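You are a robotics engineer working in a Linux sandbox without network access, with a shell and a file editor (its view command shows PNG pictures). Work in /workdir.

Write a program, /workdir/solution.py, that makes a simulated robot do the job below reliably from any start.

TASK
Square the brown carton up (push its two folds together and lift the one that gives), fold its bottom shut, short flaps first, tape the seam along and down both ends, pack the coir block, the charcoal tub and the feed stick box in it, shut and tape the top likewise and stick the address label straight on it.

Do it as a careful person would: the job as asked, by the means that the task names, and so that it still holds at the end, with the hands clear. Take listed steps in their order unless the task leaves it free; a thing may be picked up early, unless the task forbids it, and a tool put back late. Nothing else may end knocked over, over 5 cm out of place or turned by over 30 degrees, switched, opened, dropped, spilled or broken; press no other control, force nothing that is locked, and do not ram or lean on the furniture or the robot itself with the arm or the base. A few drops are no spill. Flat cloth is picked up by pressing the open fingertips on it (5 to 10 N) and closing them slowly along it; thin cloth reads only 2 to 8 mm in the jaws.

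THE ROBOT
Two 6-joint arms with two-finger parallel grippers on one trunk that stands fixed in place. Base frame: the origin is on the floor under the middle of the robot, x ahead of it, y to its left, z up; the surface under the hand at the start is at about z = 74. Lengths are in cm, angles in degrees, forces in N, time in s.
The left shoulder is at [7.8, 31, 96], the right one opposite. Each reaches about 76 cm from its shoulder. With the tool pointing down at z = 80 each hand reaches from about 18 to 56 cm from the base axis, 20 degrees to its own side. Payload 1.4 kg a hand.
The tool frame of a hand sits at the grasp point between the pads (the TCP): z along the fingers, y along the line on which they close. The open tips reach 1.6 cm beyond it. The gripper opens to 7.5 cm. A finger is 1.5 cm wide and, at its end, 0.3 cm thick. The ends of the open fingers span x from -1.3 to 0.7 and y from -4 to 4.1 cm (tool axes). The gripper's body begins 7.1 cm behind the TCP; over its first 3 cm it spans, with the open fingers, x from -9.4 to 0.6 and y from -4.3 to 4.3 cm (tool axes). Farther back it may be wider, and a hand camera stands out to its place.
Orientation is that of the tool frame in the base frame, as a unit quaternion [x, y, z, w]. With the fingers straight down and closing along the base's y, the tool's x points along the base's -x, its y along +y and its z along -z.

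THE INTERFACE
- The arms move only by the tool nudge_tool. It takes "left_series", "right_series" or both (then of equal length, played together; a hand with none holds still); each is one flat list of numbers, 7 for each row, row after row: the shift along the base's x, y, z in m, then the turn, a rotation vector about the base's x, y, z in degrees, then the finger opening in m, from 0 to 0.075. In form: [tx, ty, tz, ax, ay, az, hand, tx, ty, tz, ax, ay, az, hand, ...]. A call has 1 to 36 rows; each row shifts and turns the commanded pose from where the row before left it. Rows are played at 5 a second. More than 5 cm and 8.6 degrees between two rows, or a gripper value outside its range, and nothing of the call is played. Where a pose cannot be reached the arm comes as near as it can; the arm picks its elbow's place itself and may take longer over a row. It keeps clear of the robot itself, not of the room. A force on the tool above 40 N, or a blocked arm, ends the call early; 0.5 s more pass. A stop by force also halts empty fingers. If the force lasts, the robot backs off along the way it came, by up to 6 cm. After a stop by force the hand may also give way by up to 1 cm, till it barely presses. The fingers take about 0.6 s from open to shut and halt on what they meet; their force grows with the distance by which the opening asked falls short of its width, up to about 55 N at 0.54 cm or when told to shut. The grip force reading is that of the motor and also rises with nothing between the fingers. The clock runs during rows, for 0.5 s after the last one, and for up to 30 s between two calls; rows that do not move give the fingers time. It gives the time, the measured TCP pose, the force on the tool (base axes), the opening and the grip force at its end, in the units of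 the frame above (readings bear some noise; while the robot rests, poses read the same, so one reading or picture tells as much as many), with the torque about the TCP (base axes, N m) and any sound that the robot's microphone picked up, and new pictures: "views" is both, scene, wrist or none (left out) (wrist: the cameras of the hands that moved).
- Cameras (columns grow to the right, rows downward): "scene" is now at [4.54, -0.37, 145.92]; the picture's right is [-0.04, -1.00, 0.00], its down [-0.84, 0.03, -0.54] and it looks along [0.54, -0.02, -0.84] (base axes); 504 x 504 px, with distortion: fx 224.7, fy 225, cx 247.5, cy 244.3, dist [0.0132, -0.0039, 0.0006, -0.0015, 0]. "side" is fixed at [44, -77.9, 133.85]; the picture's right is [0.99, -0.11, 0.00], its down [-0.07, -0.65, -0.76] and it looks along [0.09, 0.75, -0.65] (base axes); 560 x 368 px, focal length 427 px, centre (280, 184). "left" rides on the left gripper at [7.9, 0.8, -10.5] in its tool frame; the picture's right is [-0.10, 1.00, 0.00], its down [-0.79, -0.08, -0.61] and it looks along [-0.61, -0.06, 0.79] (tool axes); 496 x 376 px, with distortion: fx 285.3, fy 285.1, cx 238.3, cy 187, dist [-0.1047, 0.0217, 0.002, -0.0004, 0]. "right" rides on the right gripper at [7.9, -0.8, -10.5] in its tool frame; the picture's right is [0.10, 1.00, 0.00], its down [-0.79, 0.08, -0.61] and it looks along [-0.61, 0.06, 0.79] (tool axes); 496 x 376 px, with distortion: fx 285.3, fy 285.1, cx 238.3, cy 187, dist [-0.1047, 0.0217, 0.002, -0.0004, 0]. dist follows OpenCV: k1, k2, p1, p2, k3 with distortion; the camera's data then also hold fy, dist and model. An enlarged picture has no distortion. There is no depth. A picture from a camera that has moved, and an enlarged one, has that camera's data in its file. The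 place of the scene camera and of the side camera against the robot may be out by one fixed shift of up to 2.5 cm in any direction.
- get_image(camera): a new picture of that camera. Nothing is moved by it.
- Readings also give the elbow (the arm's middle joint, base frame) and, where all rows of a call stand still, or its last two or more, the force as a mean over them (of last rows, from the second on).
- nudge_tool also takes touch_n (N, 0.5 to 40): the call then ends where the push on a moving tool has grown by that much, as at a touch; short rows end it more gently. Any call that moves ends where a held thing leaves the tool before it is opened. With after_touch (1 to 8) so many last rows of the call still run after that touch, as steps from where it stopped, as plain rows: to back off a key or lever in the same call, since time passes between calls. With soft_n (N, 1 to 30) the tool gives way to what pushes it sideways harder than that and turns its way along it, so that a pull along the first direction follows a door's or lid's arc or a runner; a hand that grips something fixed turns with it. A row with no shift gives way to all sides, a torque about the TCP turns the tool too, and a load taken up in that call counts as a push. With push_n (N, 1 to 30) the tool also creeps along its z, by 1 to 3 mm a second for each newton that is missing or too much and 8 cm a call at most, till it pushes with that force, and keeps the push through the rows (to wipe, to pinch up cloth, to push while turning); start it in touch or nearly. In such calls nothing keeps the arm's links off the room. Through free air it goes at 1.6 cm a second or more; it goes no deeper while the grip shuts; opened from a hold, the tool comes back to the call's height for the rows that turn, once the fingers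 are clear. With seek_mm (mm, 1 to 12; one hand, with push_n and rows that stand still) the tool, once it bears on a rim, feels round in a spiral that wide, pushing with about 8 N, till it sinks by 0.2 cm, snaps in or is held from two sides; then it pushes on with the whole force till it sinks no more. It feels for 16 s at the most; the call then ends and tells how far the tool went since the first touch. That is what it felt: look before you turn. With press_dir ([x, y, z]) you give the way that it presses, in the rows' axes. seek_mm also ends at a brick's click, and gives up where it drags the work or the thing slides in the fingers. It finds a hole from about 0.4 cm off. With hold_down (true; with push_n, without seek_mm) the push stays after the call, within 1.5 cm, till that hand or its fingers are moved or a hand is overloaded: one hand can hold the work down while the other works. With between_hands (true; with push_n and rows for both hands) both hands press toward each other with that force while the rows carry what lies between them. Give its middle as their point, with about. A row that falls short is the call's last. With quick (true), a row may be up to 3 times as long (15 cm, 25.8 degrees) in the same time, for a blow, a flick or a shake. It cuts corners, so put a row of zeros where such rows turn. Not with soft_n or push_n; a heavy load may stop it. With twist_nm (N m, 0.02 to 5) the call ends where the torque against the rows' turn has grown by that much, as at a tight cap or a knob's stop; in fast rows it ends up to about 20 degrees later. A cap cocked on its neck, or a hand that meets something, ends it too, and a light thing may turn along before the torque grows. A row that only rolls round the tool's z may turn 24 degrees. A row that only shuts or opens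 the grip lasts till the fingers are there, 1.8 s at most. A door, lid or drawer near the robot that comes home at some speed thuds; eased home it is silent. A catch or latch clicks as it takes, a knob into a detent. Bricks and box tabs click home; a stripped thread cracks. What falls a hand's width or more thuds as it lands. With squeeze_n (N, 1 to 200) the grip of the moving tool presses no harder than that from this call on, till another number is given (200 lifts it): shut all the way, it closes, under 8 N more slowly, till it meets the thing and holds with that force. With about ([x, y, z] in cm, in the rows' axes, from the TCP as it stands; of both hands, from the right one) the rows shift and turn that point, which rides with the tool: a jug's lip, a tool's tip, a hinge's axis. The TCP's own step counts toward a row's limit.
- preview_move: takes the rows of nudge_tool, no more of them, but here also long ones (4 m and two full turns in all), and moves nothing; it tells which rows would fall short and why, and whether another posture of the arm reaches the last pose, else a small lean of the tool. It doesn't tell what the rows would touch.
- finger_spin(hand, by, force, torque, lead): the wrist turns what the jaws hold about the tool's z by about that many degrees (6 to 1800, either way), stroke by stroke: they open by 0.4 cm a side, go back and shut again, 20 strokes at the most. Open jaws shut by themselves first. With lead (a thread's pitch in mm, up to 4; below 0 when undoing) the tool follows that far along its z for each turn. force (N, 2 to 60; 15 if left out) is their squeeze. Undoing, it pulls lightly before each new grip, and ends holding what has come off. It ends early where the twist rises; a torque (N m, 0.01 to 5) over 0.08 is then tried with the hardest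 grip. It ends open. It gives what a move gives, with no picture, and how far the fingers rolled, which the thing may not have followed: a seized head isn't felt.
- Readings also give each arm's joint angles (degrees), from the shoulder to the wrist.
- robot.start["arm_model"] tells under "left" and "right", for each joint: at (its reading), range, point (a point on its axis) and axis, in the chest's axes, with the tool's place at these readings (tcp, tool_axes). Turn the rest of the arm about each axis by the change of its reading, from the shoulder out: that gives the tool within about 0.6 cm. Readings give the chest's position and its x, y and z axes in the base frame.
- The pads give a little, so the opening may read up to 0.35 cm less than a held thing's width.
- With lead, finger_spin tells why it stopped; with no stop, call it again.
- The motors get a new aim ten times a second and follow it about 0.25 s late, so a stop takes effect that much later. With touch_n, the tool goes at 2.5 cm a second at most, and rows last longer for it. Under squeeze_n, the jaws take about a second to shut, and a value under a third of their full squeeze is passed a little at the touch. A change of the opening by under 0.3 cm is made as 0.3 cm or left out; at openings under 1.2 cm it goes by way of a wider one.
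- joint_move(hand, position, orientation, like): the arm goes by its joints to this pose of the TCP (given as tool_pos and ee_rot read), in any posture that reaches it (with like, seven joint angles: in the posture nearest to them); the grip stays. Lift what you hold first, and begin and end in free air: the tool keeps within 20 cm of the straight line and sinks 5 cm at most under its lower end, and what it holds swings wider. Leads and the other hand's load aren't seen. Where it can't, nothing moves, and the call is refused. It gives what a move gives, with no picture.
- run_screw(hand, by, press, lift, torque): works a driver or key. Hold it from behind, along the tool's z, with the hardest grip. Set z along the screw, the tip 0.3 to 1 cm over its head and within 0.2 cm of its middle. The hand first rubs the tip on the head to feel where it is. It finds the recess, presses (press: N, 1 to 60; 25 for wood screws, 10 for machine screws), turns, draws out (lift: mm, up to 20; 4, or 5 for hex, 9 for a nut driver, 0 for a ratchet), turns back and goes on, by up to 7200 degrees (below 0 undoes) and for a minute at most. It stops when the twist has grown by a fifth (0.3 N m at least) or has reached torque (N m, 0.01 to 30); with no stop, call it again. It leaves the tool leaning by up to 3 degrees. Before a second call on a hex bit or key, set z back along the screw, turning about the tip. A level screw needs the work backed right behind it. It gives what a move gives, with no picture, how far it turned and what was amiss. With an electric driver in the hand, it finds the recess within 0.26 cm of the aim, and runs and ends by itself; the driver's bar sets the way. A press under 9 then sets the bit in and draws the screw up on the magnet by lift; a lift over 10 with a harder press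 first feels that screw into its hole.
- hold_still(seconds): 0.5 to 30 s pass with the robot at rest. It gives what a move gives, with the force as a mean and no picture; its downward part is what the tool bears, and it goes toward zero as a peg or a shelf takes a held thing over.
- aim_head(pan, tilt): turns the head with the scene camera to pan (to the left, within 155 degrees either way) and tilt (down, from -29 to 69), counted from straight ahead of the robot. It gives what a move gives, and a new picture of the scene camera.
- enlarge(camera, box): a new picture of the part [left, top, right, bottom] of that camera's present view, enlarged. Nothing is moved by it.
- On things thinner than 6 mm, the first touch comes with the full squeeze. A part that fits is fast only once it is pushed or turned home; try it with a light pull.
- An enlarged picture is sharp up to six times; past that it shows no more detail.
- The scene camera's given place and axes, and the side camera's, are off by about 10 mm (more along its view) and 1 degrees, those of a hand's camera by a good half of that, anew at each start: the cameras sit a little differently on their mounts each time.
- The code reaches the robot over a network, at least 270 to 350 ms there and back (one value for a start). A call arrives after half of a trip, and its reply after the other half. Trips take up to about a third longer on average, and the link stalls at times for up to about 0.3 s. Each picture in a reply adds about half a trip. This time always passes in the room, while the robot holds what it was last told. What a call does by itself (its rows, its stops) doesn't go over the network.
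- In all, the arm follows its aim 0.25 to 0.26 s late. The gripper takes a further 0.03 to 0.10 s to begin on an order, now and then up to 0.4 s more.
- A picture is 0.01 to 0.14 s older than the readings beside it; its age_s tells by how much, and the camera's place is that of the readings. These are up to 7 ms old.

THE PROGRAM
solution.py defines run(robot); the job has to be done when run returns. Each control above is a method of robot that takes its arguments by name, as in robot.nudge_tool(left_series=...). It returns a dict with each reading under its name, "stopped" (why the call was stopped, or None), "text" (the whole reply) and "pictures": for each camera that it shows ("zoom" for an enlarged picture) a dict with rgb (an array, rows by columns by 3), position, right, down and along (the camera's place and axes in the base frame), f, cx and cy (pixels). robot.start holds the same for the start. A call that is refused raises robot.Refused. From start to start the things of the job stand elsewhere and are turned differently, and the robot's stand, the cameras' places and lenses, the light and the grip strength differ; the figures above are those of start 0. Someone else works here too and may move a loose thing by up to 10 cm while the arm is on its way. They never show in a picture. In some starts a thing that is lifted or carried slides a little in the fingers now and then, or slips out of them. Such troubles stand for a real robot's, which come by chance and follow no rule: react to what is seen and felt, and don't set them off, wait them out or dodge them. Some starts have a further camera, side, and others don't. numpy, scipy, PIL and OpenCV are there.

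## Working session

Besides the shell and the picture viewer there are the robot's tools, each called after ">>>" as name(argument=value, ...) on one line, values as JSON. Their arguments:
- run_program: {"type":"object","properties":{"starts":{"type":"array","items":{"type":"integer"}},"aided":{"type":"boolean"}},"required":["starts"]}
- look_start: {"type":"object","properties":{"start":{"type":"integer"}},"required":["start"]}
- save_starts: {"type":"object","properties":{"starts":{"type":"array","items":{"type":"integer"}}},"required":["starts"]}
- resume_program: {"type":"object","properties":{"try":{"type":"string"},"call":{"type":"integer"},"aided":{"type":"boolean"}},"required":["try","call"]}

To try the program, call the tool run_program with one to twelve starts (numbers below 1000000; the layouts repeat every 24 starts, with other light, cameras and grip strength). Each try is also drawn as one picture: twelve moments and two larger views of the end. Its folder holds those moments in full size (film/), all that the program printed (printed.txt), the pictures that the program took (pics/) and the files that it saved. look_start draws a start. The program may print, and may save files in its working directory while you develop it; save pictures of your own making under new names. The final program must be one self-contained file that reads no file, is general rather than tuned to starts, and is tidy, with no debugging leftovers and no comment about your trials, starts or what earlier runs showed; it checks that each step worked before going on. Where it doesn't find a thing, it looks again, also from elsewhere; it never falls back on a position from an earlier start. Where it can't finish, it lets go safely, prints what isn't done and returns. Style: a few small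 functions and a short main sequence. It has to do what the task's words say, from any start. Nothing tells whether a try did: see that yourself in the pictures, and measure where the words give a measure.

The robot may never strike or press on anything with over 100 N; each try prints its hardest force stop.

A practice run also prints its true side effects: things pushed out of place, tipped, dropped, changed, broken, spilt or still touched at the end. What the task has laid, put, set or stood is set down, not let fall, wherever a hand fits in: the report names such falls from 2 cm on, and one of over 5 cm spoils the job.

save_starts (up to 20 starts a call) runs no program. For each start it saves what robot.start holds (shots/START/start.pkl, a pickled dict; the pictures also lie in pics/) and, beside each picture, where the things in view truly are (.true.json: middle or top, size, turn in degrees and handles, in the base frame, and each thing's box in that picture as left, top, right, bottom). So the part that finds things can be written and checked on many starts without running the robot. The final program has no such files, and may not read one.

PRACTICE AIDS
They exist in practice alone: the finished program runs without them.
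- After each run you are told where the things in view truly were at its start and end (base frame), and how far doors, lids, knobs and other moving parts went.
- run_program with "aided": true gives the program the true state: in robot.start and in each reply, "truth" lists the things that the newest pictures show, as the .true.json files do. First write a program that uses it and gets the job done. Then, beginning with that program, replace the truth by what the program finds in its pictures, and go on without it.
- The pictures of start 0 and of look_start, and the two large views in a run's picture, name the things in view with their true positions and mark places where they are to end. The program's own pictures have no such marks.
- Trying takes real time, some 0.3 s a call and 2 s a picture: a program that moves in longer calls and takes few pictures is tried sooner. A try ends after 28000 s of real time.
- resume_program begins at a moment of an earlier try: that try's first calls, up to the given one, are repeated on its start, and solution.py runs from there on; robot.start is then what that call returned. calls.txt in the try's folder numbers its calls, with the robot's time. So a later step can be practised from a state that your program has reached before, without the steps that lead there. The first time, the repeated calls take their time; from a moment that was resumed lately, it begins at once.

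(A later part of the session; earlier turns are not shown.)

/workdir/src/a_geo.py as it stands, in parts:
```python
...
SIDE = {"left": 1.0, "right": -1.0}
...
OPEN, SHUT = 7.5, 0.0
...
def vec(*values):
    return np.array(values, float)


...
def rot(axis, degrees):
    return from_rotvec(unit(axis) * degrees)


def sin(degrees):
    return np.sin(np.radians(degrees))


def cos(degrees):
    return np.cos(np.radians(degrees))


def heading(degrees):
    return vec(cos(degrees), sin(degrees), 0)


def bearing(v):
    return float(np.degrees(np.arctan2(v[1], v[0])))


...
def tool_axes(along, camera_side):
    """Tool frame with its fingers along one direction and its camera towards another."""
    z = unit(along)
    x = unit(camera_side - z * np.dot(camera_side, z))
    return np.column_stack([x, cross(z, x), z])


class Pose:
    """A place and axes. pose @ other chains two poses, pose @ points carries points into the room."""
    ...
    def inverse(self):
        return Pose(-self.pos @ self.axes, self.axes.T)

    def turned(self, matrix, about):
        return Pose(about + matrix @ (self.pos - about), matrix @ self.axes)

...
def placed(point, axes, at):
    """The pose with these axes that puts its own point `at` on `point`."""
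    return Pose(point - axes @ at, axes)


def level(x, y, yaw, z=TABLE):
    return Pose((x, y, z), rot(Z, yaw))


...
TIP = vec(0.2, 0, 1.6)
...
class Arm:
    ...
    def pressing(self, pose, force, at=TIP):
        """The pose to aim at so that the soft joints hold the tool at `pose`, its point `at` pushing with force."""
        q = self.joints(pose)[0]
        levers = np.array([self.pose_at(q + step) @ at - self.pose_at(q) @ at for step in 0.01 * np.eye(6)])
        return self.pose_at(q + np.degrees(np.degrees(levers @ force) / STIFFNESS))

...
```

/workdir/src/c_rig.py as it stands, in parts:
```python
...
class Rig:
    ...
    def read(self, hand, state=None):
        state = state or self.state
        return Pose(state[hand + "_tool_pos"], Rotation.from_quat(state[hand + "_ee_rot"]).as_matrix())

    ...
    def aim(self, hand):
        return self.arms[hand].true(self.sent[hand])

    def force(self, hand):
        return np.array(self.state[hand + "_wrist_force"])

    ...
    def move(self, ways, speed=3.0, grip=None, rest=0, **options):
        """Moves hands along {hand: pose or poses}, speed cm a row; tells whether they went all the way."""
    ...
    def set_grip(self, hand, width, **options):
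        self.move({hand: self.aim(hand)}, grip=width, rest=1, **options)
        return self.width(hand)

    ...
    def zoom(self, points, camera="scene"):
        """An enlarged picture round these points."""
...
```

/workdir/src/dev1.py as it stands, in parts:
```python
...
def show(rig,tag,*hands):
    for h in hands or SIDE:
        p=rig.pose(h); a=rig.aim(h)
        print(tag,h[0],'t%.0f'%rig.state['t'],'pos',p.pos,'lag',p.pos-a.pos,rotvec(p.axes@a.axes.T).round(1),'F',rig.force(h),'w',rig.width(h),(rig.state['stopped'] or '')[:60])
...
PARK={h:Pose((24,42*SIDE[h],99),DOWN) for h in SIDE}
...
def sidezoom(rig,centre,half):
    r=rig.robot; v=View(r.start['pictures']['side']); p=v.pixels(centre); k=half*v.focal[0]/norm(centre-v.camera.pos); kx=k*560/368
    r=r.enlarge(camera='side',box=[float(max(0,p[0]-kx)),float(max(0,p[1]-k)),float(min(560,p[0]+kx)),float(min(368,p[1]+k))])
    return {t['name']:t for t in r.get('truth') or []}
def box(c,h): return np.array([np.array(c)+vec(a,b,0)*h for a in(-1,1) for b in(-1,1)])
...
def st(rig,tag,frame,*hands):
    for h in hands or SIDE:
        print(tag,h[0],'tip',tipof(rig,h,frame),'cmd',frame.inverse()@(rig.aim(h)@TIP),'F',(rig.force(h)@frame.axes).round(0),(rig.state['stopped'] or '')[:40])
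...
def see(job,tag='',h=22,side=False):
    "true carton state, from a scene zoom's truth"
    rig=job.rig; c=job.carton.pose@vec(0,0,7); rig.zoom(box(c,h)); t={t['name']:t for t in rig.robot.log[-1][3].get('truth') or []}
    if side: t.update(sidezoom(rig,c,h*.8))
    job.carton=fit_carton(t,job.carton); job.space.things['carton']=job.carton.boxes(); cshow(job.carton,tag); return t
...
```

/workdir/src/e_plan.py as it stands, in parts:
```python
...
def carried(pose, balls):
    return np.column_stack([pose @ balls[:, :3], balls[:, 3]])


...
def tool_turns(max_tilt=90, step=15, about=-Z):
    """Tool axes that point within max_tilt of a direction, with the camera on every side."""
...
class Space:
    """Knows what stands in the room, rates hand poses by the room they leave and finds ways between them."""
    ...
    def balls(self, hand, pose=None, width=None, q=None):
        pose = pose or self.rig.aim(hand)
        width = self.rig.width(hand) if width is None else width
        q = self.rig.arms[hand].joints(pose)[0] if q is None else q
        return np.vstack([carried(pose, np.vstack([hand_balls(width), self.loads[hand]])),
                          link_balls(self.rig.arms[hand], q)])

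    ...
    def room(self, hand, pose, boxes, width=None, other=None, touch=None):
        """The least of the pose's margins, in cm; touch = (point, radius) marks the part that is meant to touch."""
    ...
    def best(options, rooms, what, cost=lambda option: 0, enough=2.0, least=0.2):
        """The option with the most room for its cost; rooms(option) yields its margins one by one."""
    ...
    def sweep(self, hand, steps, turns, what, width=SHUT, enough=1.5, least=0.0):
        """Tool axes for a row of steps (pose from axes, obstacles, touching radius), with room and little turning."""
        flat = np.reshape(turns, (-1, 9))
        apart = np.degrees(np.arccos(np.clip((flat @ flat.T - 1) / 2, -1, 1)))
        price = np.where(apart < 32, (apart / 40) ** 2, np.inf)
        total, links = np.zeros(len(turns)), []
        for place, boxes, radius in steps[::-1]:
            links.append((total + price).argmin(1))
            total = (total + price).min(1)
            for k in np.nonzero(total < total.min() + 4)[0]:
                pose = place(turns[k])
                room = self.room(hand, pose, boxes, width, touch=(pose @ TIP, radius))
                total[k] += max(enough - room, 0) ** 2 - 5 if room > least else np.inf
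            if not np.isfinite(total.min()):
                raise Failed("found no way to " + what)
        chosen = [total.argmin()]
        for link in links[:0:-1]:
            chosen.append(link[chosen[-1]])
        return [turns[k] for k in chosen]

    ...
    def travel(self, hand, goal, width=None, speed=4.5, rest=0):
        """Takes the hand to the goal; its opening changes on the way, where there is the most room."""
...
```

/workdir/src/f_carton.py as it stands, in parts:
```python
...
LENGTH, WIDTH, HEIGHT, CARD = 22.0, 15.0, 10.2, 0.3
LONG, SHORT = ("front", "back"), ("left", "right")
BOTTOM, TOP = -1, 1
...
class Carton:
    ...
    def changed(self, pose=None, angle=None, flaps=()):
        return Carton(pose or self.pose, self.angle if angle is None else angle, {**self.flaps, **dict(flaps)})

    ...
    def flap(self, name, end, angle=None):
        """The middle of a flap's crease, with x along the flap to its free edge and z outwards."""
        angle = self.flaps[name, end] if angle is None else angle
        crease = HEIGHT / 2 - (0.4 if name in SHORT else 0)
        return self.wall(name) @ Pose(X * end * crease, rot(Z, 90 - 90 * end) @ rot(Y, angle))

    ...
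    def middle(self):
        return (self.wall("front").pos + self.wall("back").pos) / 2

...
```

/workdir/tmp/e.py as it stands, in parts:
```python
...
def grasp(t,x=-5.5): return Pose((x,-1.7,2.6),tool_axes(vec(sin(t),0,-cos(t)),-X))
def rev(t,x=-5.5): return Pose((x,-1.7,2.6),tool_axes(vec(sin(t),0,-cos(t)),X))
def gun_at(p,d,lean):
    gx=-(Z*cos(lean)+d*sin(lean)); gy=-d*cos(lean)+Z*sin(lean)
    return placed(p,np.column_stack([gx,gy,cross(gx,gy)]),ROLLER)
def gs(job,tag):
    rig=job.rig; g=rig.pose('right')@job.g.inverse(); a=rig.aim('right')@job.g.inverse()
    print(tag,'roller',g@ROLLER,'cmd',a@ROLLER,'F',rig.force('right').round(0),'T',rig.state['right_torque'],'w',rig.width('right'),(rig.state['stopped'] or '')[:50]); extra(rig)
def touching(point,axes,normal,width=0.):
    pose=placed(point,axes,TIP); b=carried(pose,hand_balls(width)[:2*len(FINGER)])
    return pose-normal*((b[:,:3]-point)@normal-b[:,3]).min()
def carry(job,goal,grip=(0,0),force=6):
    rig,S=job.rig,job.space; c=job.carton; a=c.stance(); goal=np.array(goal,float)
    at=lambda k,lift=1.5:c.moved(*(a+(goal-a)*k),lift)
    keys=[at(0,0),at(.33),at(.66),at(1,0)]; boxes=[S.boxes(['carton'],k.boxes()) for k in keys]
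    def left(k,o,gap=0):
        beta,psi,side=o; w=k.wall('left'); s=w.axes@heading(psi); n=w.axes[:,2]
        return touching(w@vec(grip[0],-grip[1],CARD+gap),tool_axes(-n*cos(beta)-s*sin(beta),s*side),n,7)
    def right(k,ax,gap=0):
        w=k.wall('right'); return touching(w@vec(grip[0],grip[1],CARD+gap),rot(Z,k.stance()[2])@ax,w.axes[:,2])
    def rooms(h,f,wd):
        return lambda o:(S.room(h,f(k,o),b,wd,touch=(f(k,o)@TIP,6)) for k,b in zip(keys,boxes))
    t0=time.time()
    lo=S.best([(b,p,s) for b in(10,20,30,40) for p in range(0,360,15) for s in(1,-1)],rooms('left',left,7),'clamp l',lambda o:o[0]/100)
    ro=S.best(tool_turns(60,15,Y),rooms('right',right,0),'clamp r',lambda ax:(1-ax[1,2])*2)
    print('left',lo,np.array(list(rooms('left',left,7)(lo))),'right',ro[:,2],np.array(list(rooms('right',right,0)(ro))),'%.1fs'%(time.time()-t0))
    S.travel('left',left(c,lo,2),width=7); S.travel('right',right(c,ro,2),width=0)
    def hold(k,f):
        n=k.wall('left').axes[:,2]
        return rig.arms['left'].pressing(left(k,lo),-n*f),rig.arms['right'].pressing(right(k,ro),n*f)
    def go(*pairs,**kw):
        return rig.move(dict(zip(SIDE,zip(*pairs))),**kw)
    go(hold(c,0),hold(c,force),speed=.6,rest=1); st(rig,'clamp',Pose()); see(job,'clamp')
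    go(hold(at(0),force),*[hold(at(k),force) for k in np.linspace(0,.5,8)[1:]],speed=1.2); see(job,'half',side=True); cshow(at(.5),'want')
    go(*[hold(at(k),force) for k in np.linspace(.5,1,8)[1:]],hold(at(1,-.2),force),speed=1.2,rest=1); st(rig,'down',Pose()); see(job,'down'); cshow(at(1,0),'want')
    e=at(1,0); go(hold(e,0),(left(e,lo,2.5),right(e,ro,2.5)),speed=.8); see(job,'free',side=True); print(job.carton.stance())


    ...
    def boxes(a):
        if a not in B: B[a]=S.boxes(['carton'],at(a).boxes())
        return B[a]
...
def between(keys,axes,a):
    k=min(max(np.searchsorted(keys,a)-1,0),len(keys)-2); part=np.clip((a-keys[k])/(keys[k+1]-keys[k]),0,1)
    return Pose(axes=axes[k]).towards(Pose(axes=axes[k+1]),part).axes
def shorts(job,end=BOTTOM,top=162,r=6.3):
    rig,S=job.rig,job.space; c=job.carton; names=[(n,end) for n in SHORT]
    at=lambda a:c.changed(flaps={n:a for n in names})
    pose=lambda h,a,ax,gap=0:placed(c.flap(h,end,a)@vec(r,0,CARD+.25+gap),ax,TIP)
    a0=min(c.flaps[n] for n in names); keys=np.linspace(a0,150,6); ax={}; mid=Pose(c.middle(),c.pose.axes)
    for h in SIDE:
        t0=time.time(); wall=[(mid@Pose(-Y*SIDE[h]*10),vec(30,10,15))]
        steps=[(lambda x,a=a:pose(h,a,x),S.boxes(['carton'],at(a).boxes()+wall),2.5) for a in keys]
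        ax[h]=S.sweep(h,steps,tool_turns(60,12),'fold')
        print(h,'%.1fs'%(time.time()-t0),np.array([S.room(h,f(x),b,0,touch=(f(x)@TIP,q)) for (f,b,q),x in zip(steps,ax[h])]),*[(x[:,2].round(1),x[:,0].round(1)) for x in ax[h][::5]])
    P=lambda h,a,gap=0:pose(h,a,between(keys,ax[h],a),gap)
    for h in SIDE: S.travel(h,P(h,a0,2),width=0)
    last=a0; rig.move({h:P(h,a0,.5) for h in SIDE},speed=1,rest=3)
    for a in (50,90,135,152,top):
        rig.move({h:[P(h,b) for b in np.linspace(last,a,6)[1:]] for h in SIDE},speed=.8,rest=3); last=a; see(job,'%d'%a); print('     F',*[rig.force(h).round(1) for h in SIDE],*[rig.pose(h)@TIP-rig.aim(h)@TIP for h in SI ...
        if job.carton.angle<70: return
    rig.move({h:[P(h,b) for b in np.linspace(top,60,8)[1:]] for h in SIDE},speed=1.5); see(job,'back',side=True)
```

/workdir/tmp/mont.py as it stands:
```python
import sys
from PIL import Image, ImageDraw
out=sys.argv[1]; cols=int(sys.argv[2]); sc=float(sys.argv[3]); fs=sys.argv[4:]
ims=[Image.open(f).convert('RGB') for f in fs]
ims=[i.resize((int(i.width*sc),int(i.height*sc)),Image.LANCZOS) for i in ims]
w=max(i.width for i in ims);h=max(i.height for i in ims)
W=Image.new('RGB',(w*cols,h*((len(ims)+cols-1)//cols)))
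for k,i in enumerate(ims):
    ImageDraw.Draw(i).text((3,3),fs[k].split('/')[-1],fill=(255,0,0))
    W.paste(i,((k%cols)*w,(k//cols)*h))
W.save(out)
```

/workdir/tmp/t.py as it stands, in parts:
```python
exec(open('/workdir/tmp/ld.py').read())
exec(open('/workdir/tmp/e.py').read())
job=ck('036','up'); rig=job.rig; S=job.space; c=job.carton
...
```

```bash
cd /workdir
python3 - <<'E'
s=open('src/e_plan.py').read()
s=s.replace("(pose from axes, obstacles, touching radius)","(pose from axes, obstacles, other arm)")
s=s.replace("for place, boxes, radius in steps[::-1]:","for place, boxes, other in steps[::-1]:").replace("room = self.room(hand, pose, boxes, width, touch=(pose @ TIP, radius))","room = self.room(hand, pose, boxes, width, other, (pose @ TIP, 2.5 + width / 2))")
s=s.replace("        return [turns[k] for k in chosen]","        return [turns[k] for k in chosen], total.min()")
open('src/e_plan.py','w').write(s)
s=open('tmp/e.py').read()
s=s.replace("at(a).boxes()+wall),2.5) for a in keys]","at(a).boxes()+wall),None) for a in keys]").replace("ax[h]=S.sweep(h,steps,tool_turns(60,12),'fold')","ax[h]=S.sweep(h,steps,tool_turns(60,12),'fold')[0]").replace("touch=(f(x)@TIP,q)","touch=(f(x)@TIP,2.5)")
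s+='''
def longs(job,end=BOTTOM,top=93,r=6.):
    rig,S=job.rig,job.space; c=job.carton; names=[(n,end) for n in LONG]
    at=lambda a:c.changed(flaps={n:a for n in names})
    pose=lambda n,a,ax,gap=0:placed(c.flap(n,end,a)@vec(r,0,CARD+.25+gap),ax,TIP)
    a0=min(c.flaps[n] for n in names); keys=np.linspace(a0,90,5); mid=Pose(c.middle(),c.pose.axes); plans=[]
    for pair in(LONG,LONG[::-1]):
        wall=dict(zip(SIDE,pair)); ax={}; tot=0
        try:
            for h in SIDE:
                t0=time.time(); fence=[] if ax else [(mid@Pose((end*34,-10,0)),vec(17,10,30))]
                steps=[(lambda x,a=a:pose(wall[h],a,x),S.boxes(['carton'],at(a).boxes()+fence),S.balls('left',pose(wall['left'],a,ax['left'][k]),0) if ax else None) for k,a in enumerate(keys)]
                ax[h],p=S.sweep(h,steps,tool_turns(72,12),'fold'); tot+=p
                print(h,wall[h],'%.1fs'%(time.time()-t0),np.array([S.room(h,f(x),b,0,q,touch=(f(x)@TIP,2.5)) for (f,b,q),x in zip(steps,ax[h])]),*[(x[:,2].round(1),x[:,0].round(1)) for x in ax[h][::4]])
            plans.append((tot,wall,ax))
        except Failed as e: print(e)
    _,wall,ax=min(plans,key=lambda p:p[0])
    P=lambda h,a,gap=0:pose(wall[h],a,between(keys,ax[h],a),gap)
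    for h in SIDE: S.travel(h,P(h,a0,2),width=0)
    last=a0; rig.move({h:P(h,a0,.5) for h in SIDE},speed=1,rest=3)
    for a in (20,50,80,top):
        rig.move({h:[P(h,b) for b in np.linspace(last,a,6)[1:]] for h in SIDE},speed=.8,rest=3); last=a; see(job,'%d'%a); print('     F',*[rig.force(h).round(1) for h in SIDE],*[rig.pose(h)@TIP-rig.aim(h)@TIP for h in SIDE])
        if job.carton.angle<70: return
    rig.move({h:[P(h,b) for b in np.linspace(top,25,8)[1:]] for h in SIDE},speed=1.5); see(job,'back',side=True)
'''
open('tmp/e.py','w').write(s)
E
./m longs 045 shorts +v | cut -c1-250 | grep -v "carton \[\|     F"
```

```text
left front 1.6s [1.44 1.51 2.12 2.16 1.47] (array([ 0.9, -0.4, -0.3]), array([-0.4, -0.2, -0.9])) (array([ 0.7, -0.5, -0.5]), array([-0.7, -0.2, -0.7]))
right back 1.8s [1.28 1.46 1.58 1.82 1.03] (array([ 0. ,  0.4, -0.9]), array([ 0. , -0.9, -0.4])) (array([-0.2,  0.7, -0.7]), array([-0.1, -0.7, -0.7]))
left back 1.3s [0.62 0.85 1.35 1.35 2.2 ] (array([ 0.4, -0.5, -0.8]), array([-0.9, -0.4, -0.2])) (array([ 0.2, -0.6, -0.8]), array([-0.9, -0.3, -0. ]))
right front 2.2s [1.89 2.44 2.55 2.08 0.77] (array([ 0.9,  0.3, -0.3]), array([-0.4,  0.5, -0.8])) (array([ 0.9,  0.3, -0.3]), array([-0.4,  0.5, -0.8]))
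-- longs done, call 141, t 330

resume 045_start0 call 127
```

>>> resume_program(try="045_start0", call=127, aided=true)

```text
start 0: the program ran to its end; ended at 347 s after 14 calls; force stops 0; side effects: none; picture: runs/046_start0/film.png
truly, at the start (base frame, cm): coir block middle [48.6, 3.6, 75.8], turned 7.0 degrees; brown carton inside top [40.8, -13.5, 81.8], turned -93.0 degrees; charcoal tub middle [68.4, -2.0, 76.8], turned -6.0 degrees; feed stick box middle [50.8, 15.9, 75.5], turned -97.0 degrees; address label middle [62.9, 12.0, 81.5], turned -83.0 degrees; brown carton back bottom flap middle [35.5, -28.2, 75.1], turned to 0.0 degrees (shut 90.0, open 0.0); brown carton front bottom flap middle [36.3, -13.2, 74.2], turned to 0.0 degrees (shut 90.0, open 0.0); brown carton right bottom flap middle [35.7, -31.7, 74.4], turned to -0.0 degrees (shut 90.0, open 0.0); brown carton left bottom flap middle [36.9, -9.7, 74.8], turned to 0.0 degrees (shut 90.0, open 0.0); brown carton back wall middle [44.4, -28.7, 75.1], turned to 178.0 degrees (shut 90.0, open 0.0); brown carton right wall middle [44.1, -32.2, 74.4], turned to 2.0 degrees (shut 90.0, open 0.0); brown carton left wall middle [45.4, -10.2, 74.8], turned to 2.0 degrees (shut 90.0, open 0.0); brown carton back top flap middle [53.2, -29.2, 75.1], turned to 0.0 degrees (shut 90.0, open 0.0); brown carton front top flap middle [54.1, -14.2, 74.2], turned to 0.0 degrees (shut 90.0, open 0.0); brown carton left top flap middle [53.9, -10.7, 74.8], turned to 0.0 degrees (shut 90.0, open 0.0); green tape gun middle [46.9, -49.0, 76.9], turned 5.0 degrees
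truly, at the end (base frame, cm): brown carton middle [34.0, -13.2, 86.6], turned -84.0 degrees; coir block middle [48.8, 4.1, 75.8], turned 3.0 degrees; brown carton inside top [41.6, -12.4, 91.1], turned -84.0 degrees; charcoal tub middle [68.4, -2.0, 76.8], turned -6.0 degrees; feed stick box middle [50.8, 15.9, 75.5], turned -97.0 degrees; address label middle [62.9, 12.0, 81.5], turned -83.0 degrees; brown carton front bottom flap middle [35.6, -13.1, 95.2], turned to 25.2 degrees (shut 90.0, open 0.0); brown carton back bottom flap middle [46.9, -12.1, 94.7], turned to 39.6 degrees (shut 90.0, open 0.0); brown carton right bottom flap middle [42.5, -19.9, 91.5], turned to 87.3 degrees (shut 90.0, open 0.0); brown carton left bottom flap middle [40.8, -5.2, 91.5], turned to 86.6 degrees (shut 90.0, open 0.0); brown carton back wall middle [49.3, -11.9, 86.6], turned to 91.2 degrees (shut 90.0, open 0.0); brown carton right wall middle [42.9, -23.7, 86.6], turned to 88.8 degrees (shut 90.0, open 0.0); brown carton left wall middle [40.5, -1.4, 86.6], turned to 88.8 degrees (shut 90.0, open 0.0); brown carton front top flap middle [33.9, -13.3, 77.8], turned to -1.5 degrees (shut 90.0, open 0.0); brown carton back top flap middle [49.2, -11.9, 77.8], turned to 1.5 degrees (shut 90.0, open 0.0); brown carton right top flap middle [42.9, -23.7, 78.2], turned to -0.0 degrees (shut 90.0, open 0.0)
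truly, parts that move: brown carton back bottom flap turns from 90 (shut) to 0 (open) degrees: 0 at the start, -6.2 to 76.8 on the way, 39.6 at the end; brown carton front bottom flap turns from 90 (shut) to 0 (open) degrees: 0 at the start, -3.3 to 48.6 on the way, 25.2 at the end; brown carton right bottom flap turns from 90 (shut) to 0 (open) degrees: -0 at the start, -0 to 151 on the way, 87.3 at the end; brown carton left bottom flap turns from 90 (shut) to 0 (open) degrees: 0 at the start, 0 to 149.1 on the way, 86.6 at the end; brown carton back wall turns from 90 (shut) to 0 (open) degrees: 178 at the start, 89.8 to 178 on the way, 91.2 at the end; brown carton right wall turns from 90 (shut) to 0 (open) degrees: 2 at the start, 2 to 90.2 on the way, 88.8 at the end; brown carton left wall turns from 90 (shut) to 0 (open) degrees: 2 at the start, 2 to 90.2 on the way, 88.8 at the end; brown carton back top flap turns from 90 (shut) to 0 (open) degrees: 0 at the start, 0 to 9.7 on the way, 1.5 at the end
left front 1.3s [1.44 1.51 2.12 2.16 1.47] (array([ 0.9, -0.4, -0.3]), array([-0.4, -0.2, -0.9])) (array([ 0.7, -0.5, -0.5]), array([-0.7, -0.2, -0.7]))
right back 1.4s [1.28 1.46 1.58 1.82 1.03] (array([ 0. ,  0.4, -0.9]), array([ 0. , -0.9, -0.4])) (array([-0.2,  0.7, -0.7]), array([-0.1, -0.7, -0.7]))
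left back 1.0s [0.62 0.85 1.35 1.35 2.2 ] (array([ 0.4, -0.5, -0.8]), array([-0.9, -0.4, -0.2])) (array([ 0.2, -0.6, -0.8]), array([-0.9, -0.3, -0. ]))
right front 1.7s [1.89 2.44 2.55 2.08 0.77] (array([ 0.9,  0.3, -0.3]), array([-0.4,  0.5, -0.8])) (array([ 0.9,  0.3, -0.3]), array([-0.4,  0.5, -0.8]))
   20 carton [ 30.58 -13.69  86.61] u [-0. -0. -1.] v [-0.11  0.99 -0.  ] ang 87.7 bb=11 fb=9 lb=87 rb=87 bt=1 ft=1 err 0.15
     F [-3.8  0.2  0.3] [4.3 1.4 0.7] [-1.   -0.78 -0.13] [1.51 0.17 0.03]
   50 carton [ 31.16 -13.6   86.58] u [ 0. -0. -1.] v [-0.09  1.   -0.  ] ang 88.3 bb=28 fb=28 lb=87 rb=87 bt=3 err 0.14
     F [-6.8  0.2  3.4] [1.5 1.  4.4] [-1.25 -1.2   0.4 ] [2.79 0.69 0.88]
   80 carton [ 32.05 -13.98  86.6 ] u [-0.01 -0.   -1.  ] v [-0.09  1.   -0.  ] ang 90.0 bb=77 fb=47 lb=89 rb=89 bt=9 ft=-1 err 0.14
     F [-3.8 -1.   8.2] [ 1.4 -0.1  4.1] [-0.36 -1.69  1.84] [0.27 0.44 0.52]
   93 carton [ 33.16 -14.03  86.56] u [-0. -0. -1.] v [-0.09  1.   -0.  ] ang 90.2 bb=54 fb=49 lb=87 rb=87 bt=10 ft=-5 err 0.17
     F [-5.6  6.9  9.6] [ 6.  -2.6 17.5] [ 0.45 -1.8   2.92] [0.5  0.39 0.95]
   back carton [ 33.9  -13.25  86.59] u [ 0. -0. -1.] v [-0.11  0.99 -0.  ] ang 88.8 bb=40 fb=25 lb=87 rb=87 bt=2 ft=-2 err 0.15
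-- longs done, call 141, t 346
```

```bash
cd /workdir
cat >> tmp/e.py <<'E'

def pinchlong(job,name,tops=(82,78,74,70)):
    rig,S=job.rig,job.space; c=job.carton; at=lambda a:c.changed(flaps={name:a}); r=6.; a0=c.flaps[name]
    def held(o,a):
        h,lam,side,along,skew=o
        return c.flap(*name,a)@Pose((r,along*np.sign(skew),CARD/2),tool_axes(-heading(skew),side*heading(skew+90)))
    B={}
    def boxes(a):
        if a not in B: B[a]=S.boxes(['carton'],at(a).boxes([name]))
        return B[a]
    out=lambda o:held(o,o[1]*.52)@Pose(-Z*4.5)
    def rooms(o):
        for a in(o[1],a0,40): yield S.room(o[0],held(o,a),boxes(a),.3,touch=(held(o,a).pos,2.5))
        yield S.room(o[0],held(o,a0)@Pose(-Z*4.5),S.boxes(),3)+.5
        yield S.room(o[0],held(o,o[1]*.52),boxes(o[1]*.52),2)+.5
    t0=time.time()
    o=S.best([(h,l,s,al,sk) for h in SIDE for l in tops for s in(1,-1) for al in (9.5,8,5,0) for sk in range(-90,91,10)],rooms,'pinchfold',lambda o:abs(tops[0]-o[1])/15+abs(o[4])/100,enough=1.5)
    print(o,np.array(list(rooms(o))),'%.1fs'%(time.time()-t0)); h=o[0]
    other='left' if h=='right' else 'right'; S.travel(other,PARK[other]); S.travel(h,held(o,a0)@Pose(-Z*4.5),width=3); rig.move({h:held(o,a0)},speed=1.5); rig.set_grip(h,0)
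    rig.move({h:[held(o,b) for b in np.linspace(a0,o[1]/2,5)[1:]]},speed=1.2,rest=2); see(job,'half'); show(rig,'half',h)
    rig.move({h:[held(o,b) for b in np.linspace(o[1]/2,o[1],5)[1:]]},speed=1.2,rest=2); see(job,'top'); show(rig,'top',h)
    rig.move({h:[held(o,b) for b in np.linspace(o[1],o[1]*.52,4)[1:]]},speed=1.2); rig.set_grip(h,2); rig.move({h:out(o)},speed=1.5); see(job,'free')
def longs(job): pinchlong(job,('front',BOTTOM)); pinchlong(job,('back',BOTTOM))
E
./m longs 045 shorts +v | cut -c1-250 | grep -v "carton \[\|     F"
```

```text
('left', 74, 1, 9.5, 80) [1.78 6.21 4.53 2.67 3.8 ] 0.2s
half l t324 pos [32.55 -4.34 96.56] lag [-0.  0. -0.] [ 0.  0. -0.] F [-3.3  2.1 -2.6] w 0.0 
top l t326 pos [34.77 -3.99 93.48] lag [0. 0. 0.] [0. 0. 0.] F [-3.3  2.1 -2.6] w 0.0 
('left', 78, -1, 9.5, -80) [0.72 6.34 4.36 2.67 3.62] 0.4s
half l t338 pos [40.4  -3.78 96.45] lag [0. 0. 0.] [ 0. -0. -0.] F [-3.3  2.1 -2.6] w 0.0 
top l t341 pos [38.25 -4.13 93.09] lag [-0.  0.  0.] [ 0.  0. -0.] F [-3.3  2.1 -2.6] w 0.0 
-- longs done, call 153, t 344

resume 045_start0 call 127
```

>>> resume_program(try="045_start0", call=127, aided=true)

```text
start 0: the program ran to its end; ended at 364 s after 26 calls; force stops 0; side effects: none; picture: runs/047_start0/film.png
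truly, at the start (base frame, cm): coir block middle [48.6, 3.6, 75.8], turned 7.0 degrees; brown carton inside top [40.8, -13.5, 81.8], turned -93.0 degrees; charcoal tub middle [68.4, -2.0, 76.8], turned -6.0 degrees; feed stick box middle [50.8, 15.9, 75.5], turned -97.0 degrees; address label middle [62.9, 12.0, 81.5], turned -83.0 degrees; brown carton back bottom flap middle [35.5, -28.2, 75.1], turned to 0.0 degrees (shut 90.0, open 0.0); brown carton front bottom flap middle [36.3, -13.2, 74.2], turned to 0.0 degrees (shut 90.0, open 0.0); brown carton right bottom flap middle [35.7, -31.7, 74.4], turned to -0.0 degrees (shut 90.0, open 0.0); brown carton left bottom flap middle [36.9, -9.7, 74.8], turned to 0.0 degrees (shut 90.0, open 0.0); brown carton back wall middle [44.4, -28.7, 75.1], turned to 178.0 degrees (shut 90.0, open 0.0); brown carton right wall middle [44.1, -32.2, 74.4], turned to 2.0 degrees (shut 90.0, open 0.0); brown carton left wall middle [45.4, -10.2, 74.8], turned to 2.0 degrees (shut 90.0, open 0.0); brown carton back top flap middle [53.2, -29.2, 75.1], turned to 0.0 degrees (shut 90.0, open 0.0); brown carton front top flap middle [54.1, -14.2, 74.2], turned to 0.0 degrees (shut 90.0, open 0.0); brown carton left top flap middle [53.9, -10.7, 74.8], turned to 0.0 degrees (shut 90.0, open 0.0); green tape gun middle [46.9, -49.0, 76.9], turned 5.0 degrees
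truly, at the end (base frame, cm): brown carton middle [30.4, -14.8, 86.6], turned -81.0 degrees; coir block middle [48.8, 4.1, 75.8], turned 3.0 degrees; brown carton inside top [38.0, -13.6, 91.1], turned -81.0 degrees; charcoal tub middle [68.4, -2.0, 76.8], turned -6.0 degrees; feed stick box middle [50.8, 15.9, 75.5], turned -97.0 degrees; address label middle [62.9, 12.0, 81.5], turned -83.0 degrees; brown carton left bottom flap middle [36.8, -6.5, 91.5], turned to 87.2 degrees (shut 90.0, open 0.0); brown carton left wall middle [36.3, -2.7, 86.6], turned to 88.6 degrees (shut 90.0, open 0.0); brown carton back bottom flap middle [43.3, -13.1, 94.7], turned to 38.8 degrees (shut 90.0, open 0.0); brown carton front bottom flap middle [32.6, -14.4, 94.8], turned to 35.6 degrees (shut 90.0, open 0.0); brown carton back wall middle [45.6, -12.7, 86.6], turned to 91.4 degrees (shut 90.0, open 0.0); brown carton left top flap middle [36.3, -2.7, 78.2], turned to 0.0 degrees (shut 90.0, open 0.0); brown carton right bottom flap middle [39.3, -21.0, 91.5], turned to 87.4 degrees (shut 90.0, open 0.0); brown carton back top flap middle [45.6, -12.7, 77.8], turned to 0.9 degrees (shut 90.0, open 0.0); brown carton front top flap middle [30.4, -14.8, 77.8], turned to 0.4 degrees (shut 90.0, open 0.0); brown carton right wall middle [39.8, -24.8, 86.6], turned to 88.6 degrees (shut 90.0, open 0.0)
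truly, parts that move: brown carton back bottom flap turns from 90 (shut) to 0 (open) degrees: 0 at the start, -6.4 to 75.5 on the way, 38.8 at the end; brown carton front bottom flap turns from 90 (shut) to 0 (open) degrees: 0 at the start, -1.5 to 71.1 on the way, 35.6 at the end; brown carton right bottom flap turns from 90 (shut) to 0 (open) degrees: -0 at the start, -0 to 89.3 on the way, 87.4 at the end; brown carton left bottom flap turns from 90 (shut) to 0 (open) degrees: 0 at the start, 0 to 88.5 on the way, 87.2 at the end; brown carton back wall turns from 90 (shut) to 0 (open) degrees: 178 at the start, 88.5 to 178 on the way, 91.4 at the end; brown carton right wall turns from 90 (shut) to 0 (open) degrees: 2 at the start, 2 to 91.5 on the way, 88.6 at the end; brown carton left wall turns from 90 (shut) to 0 (open) degrees: 2 at the start, 2 to 91.5 on the way, 88.6 at the end; brown carton back top flap turns from 90 (shut) to 0 (open) degrees: 0 at the start, 0 to 1 on the way, 0.9 at the end
('left', 74, 1, 9.5, 80) [1.78 6.21 4.53 2.67 3.8 ] 0.2s
   half carton [ 30.6  -14.87  87.26] u [-0.01 -0.04 -1.  ] v [-0.15  0.99 -0.04] ang 91.5 bb=-6 fb=33 lb=87 rb=87 bt=1 ft=1 err 0.13
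half l t330 pos [32.49 -4.56 96.91] lag [-0.06 -0.22  0.35] [-1.8 -2.9 -0.4] F [-2.1  0.4  2.5] w 0.26 
   top carton [ 30.54 -14.69  87.06] u [-0.   -0.03 -1.  ] v [-0.15  0.99 -0.03] ang 90.0 bb=-6 fb=71 lb=88 rb=88 bt=1 ft=1 err 0.15
top l t334 pos [34.69 -4.13 93.74] lag [-0.08 -0.14  0.26] [-1.3 -2.2  0.4] F [ 0.4 -0.2  1.5] w 0.26 
   free carton [ 30.36 -14.56  86.59] u [ 0.  0. -1.] v [-0.16  0.99  0.  ] ang 88.2 bb=-6 fb=36 lb=88 rb=87 bt=1 ft=1 err 0.12
('left', 78, -1, 9.5, -80) [0.67 6.34 2.64 2.67 2.23] 0.4s
   half carton [ 30.01 -14.71  86.63] u [ 0.01  0.   -1.  ] v [-0.15  0.99 -0.  ] ang 88.4 bb=36 fb=36 lb=87 rb=87 bt=1 ft=1 err 0.16
half l t353 pos [40.07 -4.04 96.56] lag [-0.32 -0.25  0.08] [-0.8  1.1 -1.1] F [ 2.7 -0.4  2.6] w 0.26 
   top carton [ 30.08 -14.8   86.63] u [ 0.02 -0.   -1.  ] v [-0.16  0.99 -0.  ] ang 88.0 bb=76 fb=36 lb=88 rb=89 bt=1 err 0.17
top l t357 pos [37.89 -4.35 93.31] lag [-0.35 -0.21  0.2 ] [-0.5  0.9 -1. ] F [-0.7  0.2  2.5] w 0.26 
   free carton [ 30.3  -14.79  86.59] u [-0.  0. -1.] v [-0.16  0.99  0.  ] ang 88.6 bb=39 fb=36 lb=87 rb=87 bt=1 err 0.13
-- longs done, call 153, t 363
```

```bash
cd /workdir
ls runs/023_start0/pics runs/024_start0/pics runs/027_start0/pics | grep -v json | tr '\n' ' '; ls runs/023_start0 runs/024_start0; cat runs/027_start0/printed.txt | cut -c1-200 | head -40
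```

```text
runs/023_start0/pics: 052_scene.png 056_right.png 057_zoom.png 062_right.png 063_zoom.png  runs/024_start0/pics: 052_scene.png 053_zoom.png 054_zoom.png 058_right.png 061_right.png 062_zoom.png 065_right.png 066_zoom.png 071_zoom.png 077_zoom.png 078_zoom.png 079_right.png  runs/027_start0/pics: 079_zoom.png 081_zoom.png 082_zoom.png 088_zoom.png 090_zoom.png 091_zoom.png 098_zoom.png 100_zoom.png 101_zoom.png runs/023_start0:
calls.txt
ck_gunlook.pkl
film
film.png
gun.pkl
pics
printed.txt
solution.py

runs/024_start0:
calls.txt
ck_lay.pkl
ck_pick.pkl
film
film.png
pics
printed.txt
solution.py
press roller [48.19 -9.26 75.97] cmd [ 47.85 -10.25  75.17] F [-0. -1.  7.] T [-0.33, 0.27, 0.01] w 2.18 
pull roller [43.28 -8.93 76.02] cmd [41.86 -9.94 75.17] F [ 5. -1.  4.] T [-0.11, -0.02, 0.09] w 2.18 
press roller [ 41.54 -12.32  76.91] cmd [ 41.63 -12.28  76.77] F [ 1.  0. -3.] T [0.06, 0.0, 0.02] w 2.18 
pull roller [ 35.53 -11.89  76.76] cmd [ 35.64 -11.96  76.77] F [ 3. -0. -4.] T [0.08, 0.03, 0.02] w 2.18 
press roller [ 39.12 -26.16  76.37] cmd [ 38.76 -26.57  75.53] F [ 0. -1.  3.] T [0.13, 0.13, 0.03] w 2.18 
pull roller [ 35.41 -21.72  76.52] cmd [ 34.67 -22.18  75.53] F [ 1. -3.  4.] T [-0.03, 0.31, 0.05] w 2.18 
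-- lay3 done, call 75, t 187
```

```bash
cd /workdir && python3 tmp/mont.py tmp/a.png 3 1.0 runs/023_start0/pics/{057,063}_zoom.png runs/024_start0/pics/{053,054,062,066}_zoom.png
```

```text
(no output)
```

View /workdir/tmp/a.png

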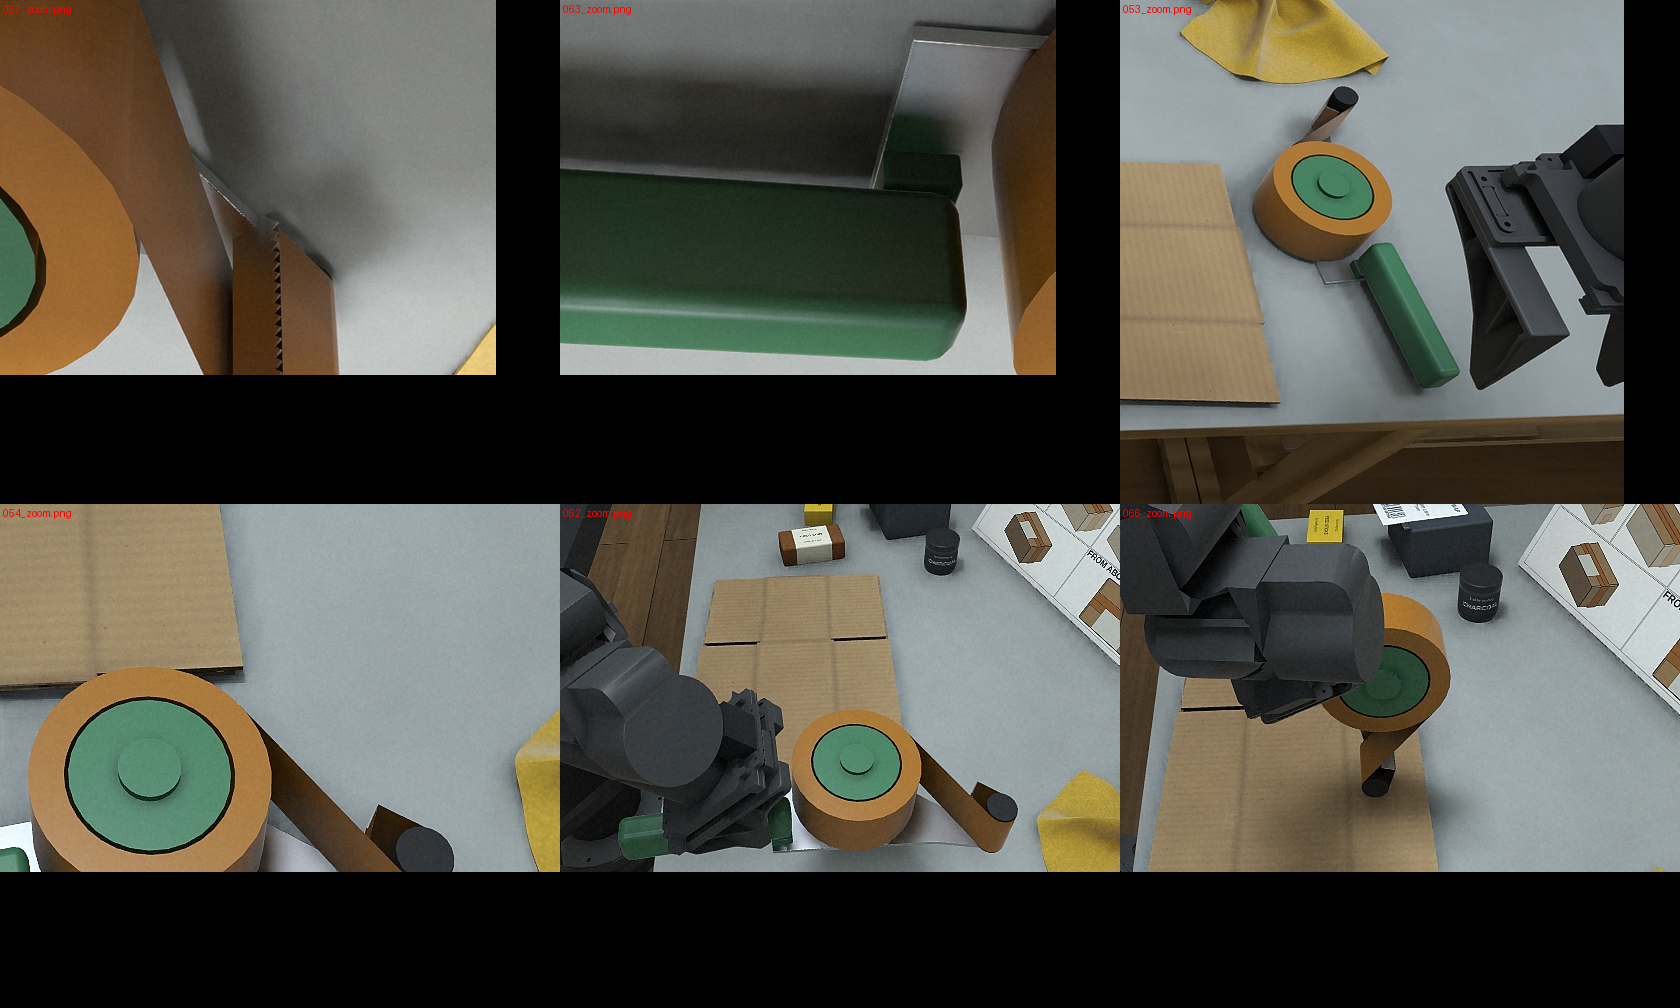

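```bash
cd /workdir && cp tmp/e.py tmp/e_flaps.py && python3 - <<'E'
s=open('tmp/e.py').read()
head=s[:s.index("def carry(job")]
head+='''
GUN_BALLS=np.array([(3.75+2.9*cos(a),.95+2.9*sin(a),2.9,2.9) for a in range(0,360,45)]+[(x,-1.7,3,1.6) for x in(-14,-11.5,-9,-6.5,-4)]+[(14.2,-5.1,z,1.25) for z in(1.2,3,4.6)]+[(12.5,-3,z,.8) for z in(.8,3,5)])
def gun_boxes(g): return [(g@Pose((3.75,.95,2.9),rot(Z,a)),vec(5.4,3.8,2.9)) for a in(0,45,90,135)]+[(g@Pose((-8.75,-1.7,3)),vec(6.55,1.1,1.6)),(g@Pose((13.5,-4.3,2.9)),vec(2,2,2.9))]
def see_gun(job):
    rig=job.rig; c=job.gun.pos if hasattr(job,'gun') else vec(47,-49,76); rig.zoom(box(c,20)); t={t['name']:t for t in rig.robot.log[-1][3].get('truth') or []}
    if 'green tape gun' not in t: t=sidezoom(rig,c,18)
    if 'green tape gun' in t: x=t['green tape gun']; job.gun=level(*x['centre'][:2],x['yaw']); print('  gun',x['centre'],x['yaw'],x.get('tilt'))
    elif not hasattr(job,'gun'): job.gun=level(46.9,-49,5)
    job.space.things['green tape gun']=gun_boxes(job.gun)
def take(job,g):
    rig,S=job.rig,job.space; p=job.gun@g; S.travel('right',p+Z*8,width=6); rig.move({'right':p},speed=1.5,rest=1); print('w',rig.set_grip('right',0))
    job.g=g; del S.things['green tape gun']; S.loads['right']=carried(g.inverse(),GUN_BALLS)
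def leave(job,at):
    rig,S=job.rig,job.space; p=at@job.g; rig.move({'right':p+Z*.2},speed=.7,rest=2); show(rig,'put','right'); rig.set_grip('right',6); rig.move({'right':p+Z*9},speed=2)
    S.loads['right']=np.zeros((0,4)); job.gun=at; see_gun(job)
def gunturn(job,by=58):
    rig,S=job.rig,job.space; S.travel('left',PARK['left']); see_gun(job); take(job,grasp(10,-4.5)); job.home=a=job.gun
    way=[a.turned(rot(Z,k),a@vec(3.75,.95,0)) for k in np.linspace(0,by,6)]
    rig.move({'right':[w@job.g+Z*2.5 for w in way]},speed=1.5); show(rig,'turned','right'); leave(job,way[-1])
def gunpick(job):
    rig,S=job.rig,job.space; take(job,rev(10,-4.8)); rig.move({'right':rig.aim('right')+Z*12},speed=2,rest=2); gs(job,'lifted')
def top_frame(c,end):
    "middle of the shut end's outer face: y along the seam to the left, z up"
    v=c.pose.axes[:,1]; v=v*np.sign(v[1]); return level(*c.middle()[:2],bearing(v)-90,(c.middle()+c.pose.axes[:,0]*end*(HEIGHT/2+CARD))[2])
def hold(job,end=BOTTOM,force=22):
    rig,S=job.rig,job.space; see(job); c=job.carton; F=job.top=top_frame(c,end); L=rig.arms['left']; print(F.pos)
    shut=c.changed(flaps={(n,end):90 for n in LONG}); B=S.boxes(['carton'],shut.boxes()); B0=S.boxes()
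    def pose(o,h,W=7.5): return touching(F@vec(0,8.5,h),F.axes@tool_axes(-Z*cos(o[0])-Y*sin(o[0]),Y*o[1]),Z,W)
    def rooms(o):
        yield S.room('left',pose(o,0),B,7.5,touch=(pose(o,0)@TIP,6)); yield S.room('left',pose(o,6.5),B0,7.5)
    o=S.best([(t,s) for t in range(10,70,5) for s in(1,-1)],rooms,'hold',lambda o:abs(o[0]-35)/30); print(o,list(rooms(o)))
    S.travel('left',pose(o,6.5),width=7.5); rig.move({'left':[L.pressing(pose(o,h),-Z*force*np.clip(1-h/4.5,0,1)) for h in(5,4,3,2,1,0)]},speed=.6,rest=3); st(rig,'hold',F,'left'); see(job,'held',side=True); job.hold=pose(o,0)
'''
open('tmp/e.py','w').write(head)
E
./m gunturn,gunpick,hold 047 longs +v | cut -c1-250 | grep -v "carton \[\|     F"
```

```text
w 0.0
turned r t377 pos [ 49.17 -56.28  79.1 ] lag [0. 0. 0.] [-0.  0. -0.] F [ 0.2 -0.3  0.4] w 0.0 
put r t378 pos [ 49.17 -56.28  76.8 ] lag [-0.  0.  0.] [0. 0. 0.] F [ 0.2 -0.3  0.4] w 0.0 
-- gunturn done, call 165, t 379
w 0.0
   DRY: limit right [-40.  72.  15.  95.  -8.  76.] -7
lifted roller [ 60.51 -41.01  88.93] cmd [ 60.51 -41.01  88.93] F [ 0. -0.  0.] T [-0.01, -0.01, 0.0] w 0.0 
     
-- gunpick done, call 170, t 391
[ 38.03 -13.74  91.99]
(35, 1) [np.float64(2.558907379590682), np.float64(0.6274030072102508)]
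hold l tip [-2.01 12.63 -3.77] cmd [-2.01 12.63 -3.77] F [ 2. -2. -3.] 
-- hold done, call 175, t 400

resume 047_start0 call 153
```

```bash
cd /workdir && python3 - <<'E'
s=open('tmp/e.py').read()
s=s.replace("rig.aim('right')+Z*12},speed=2,rest=2); gs(job,'lifted')","rig.aim('right')+Z*4},speed=2,rest=2); gs(job,'lifted')\n    see(job); F=job.top=top_frame(job.carton,BOTTOM); S.travel('right',gun(job,-17,-4,-15)); gs(job,'ready'); see(job,side=True)")
s+='''
def gun(job,s,h,lean):
    F=job.top; return gun_at(F@vec(0,s,h),F.axes[:,1],lean)@job.g
'''
open('tmp/e.py','w').write(s)
E
./m gunturn,gunpick,hold 047 longs +v | cut -c1-250 | grep -v "carton \[\|     F"
```

```text
w 0.0
turned r t377 pos [ 49.17 -56.28  79.1 ] lag [0. 0. 0.] [-0.  0. -0.] F [ 0.2 -0.3  0.4] w 0.0 
put r t378 pos [ 49.17 -56.28  76.8 ] lag [-0.  0.  0.] [0. 0. 0.] F [ 0.2 -0.3  0.4] w 0.0 
-- gunturn done, call 165, t 379
w 0.0
lifted roller [ 60.69 -41.16  81.  ] cmd [ 60.69 -41.16  81.  ] F [ 0. -0.  0.] T [-0.01, -0.01, 0.0] w 0.0 
     
ready roller [ 40.71 -30.53  87.99] cmd [ 40.71 -30.53  87.99] F [ 0. -0.  0.] T [-0.01, -0.01, 0.0] w 0.0 
     
-- gunpick done, call 174, t 396
[ 38.03 -13.74  91.99]
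(35, 1) [np.float64(2.558907379590682), np.float64(0.6274030072102508)]
hold l tip [-2.01 12.63 -3.77] cmd [-2.01 12.63 -3.77] F [ 2. -2. -3.] 
-- hold done, call 179, t 404

resume 047_start0 call 153
```

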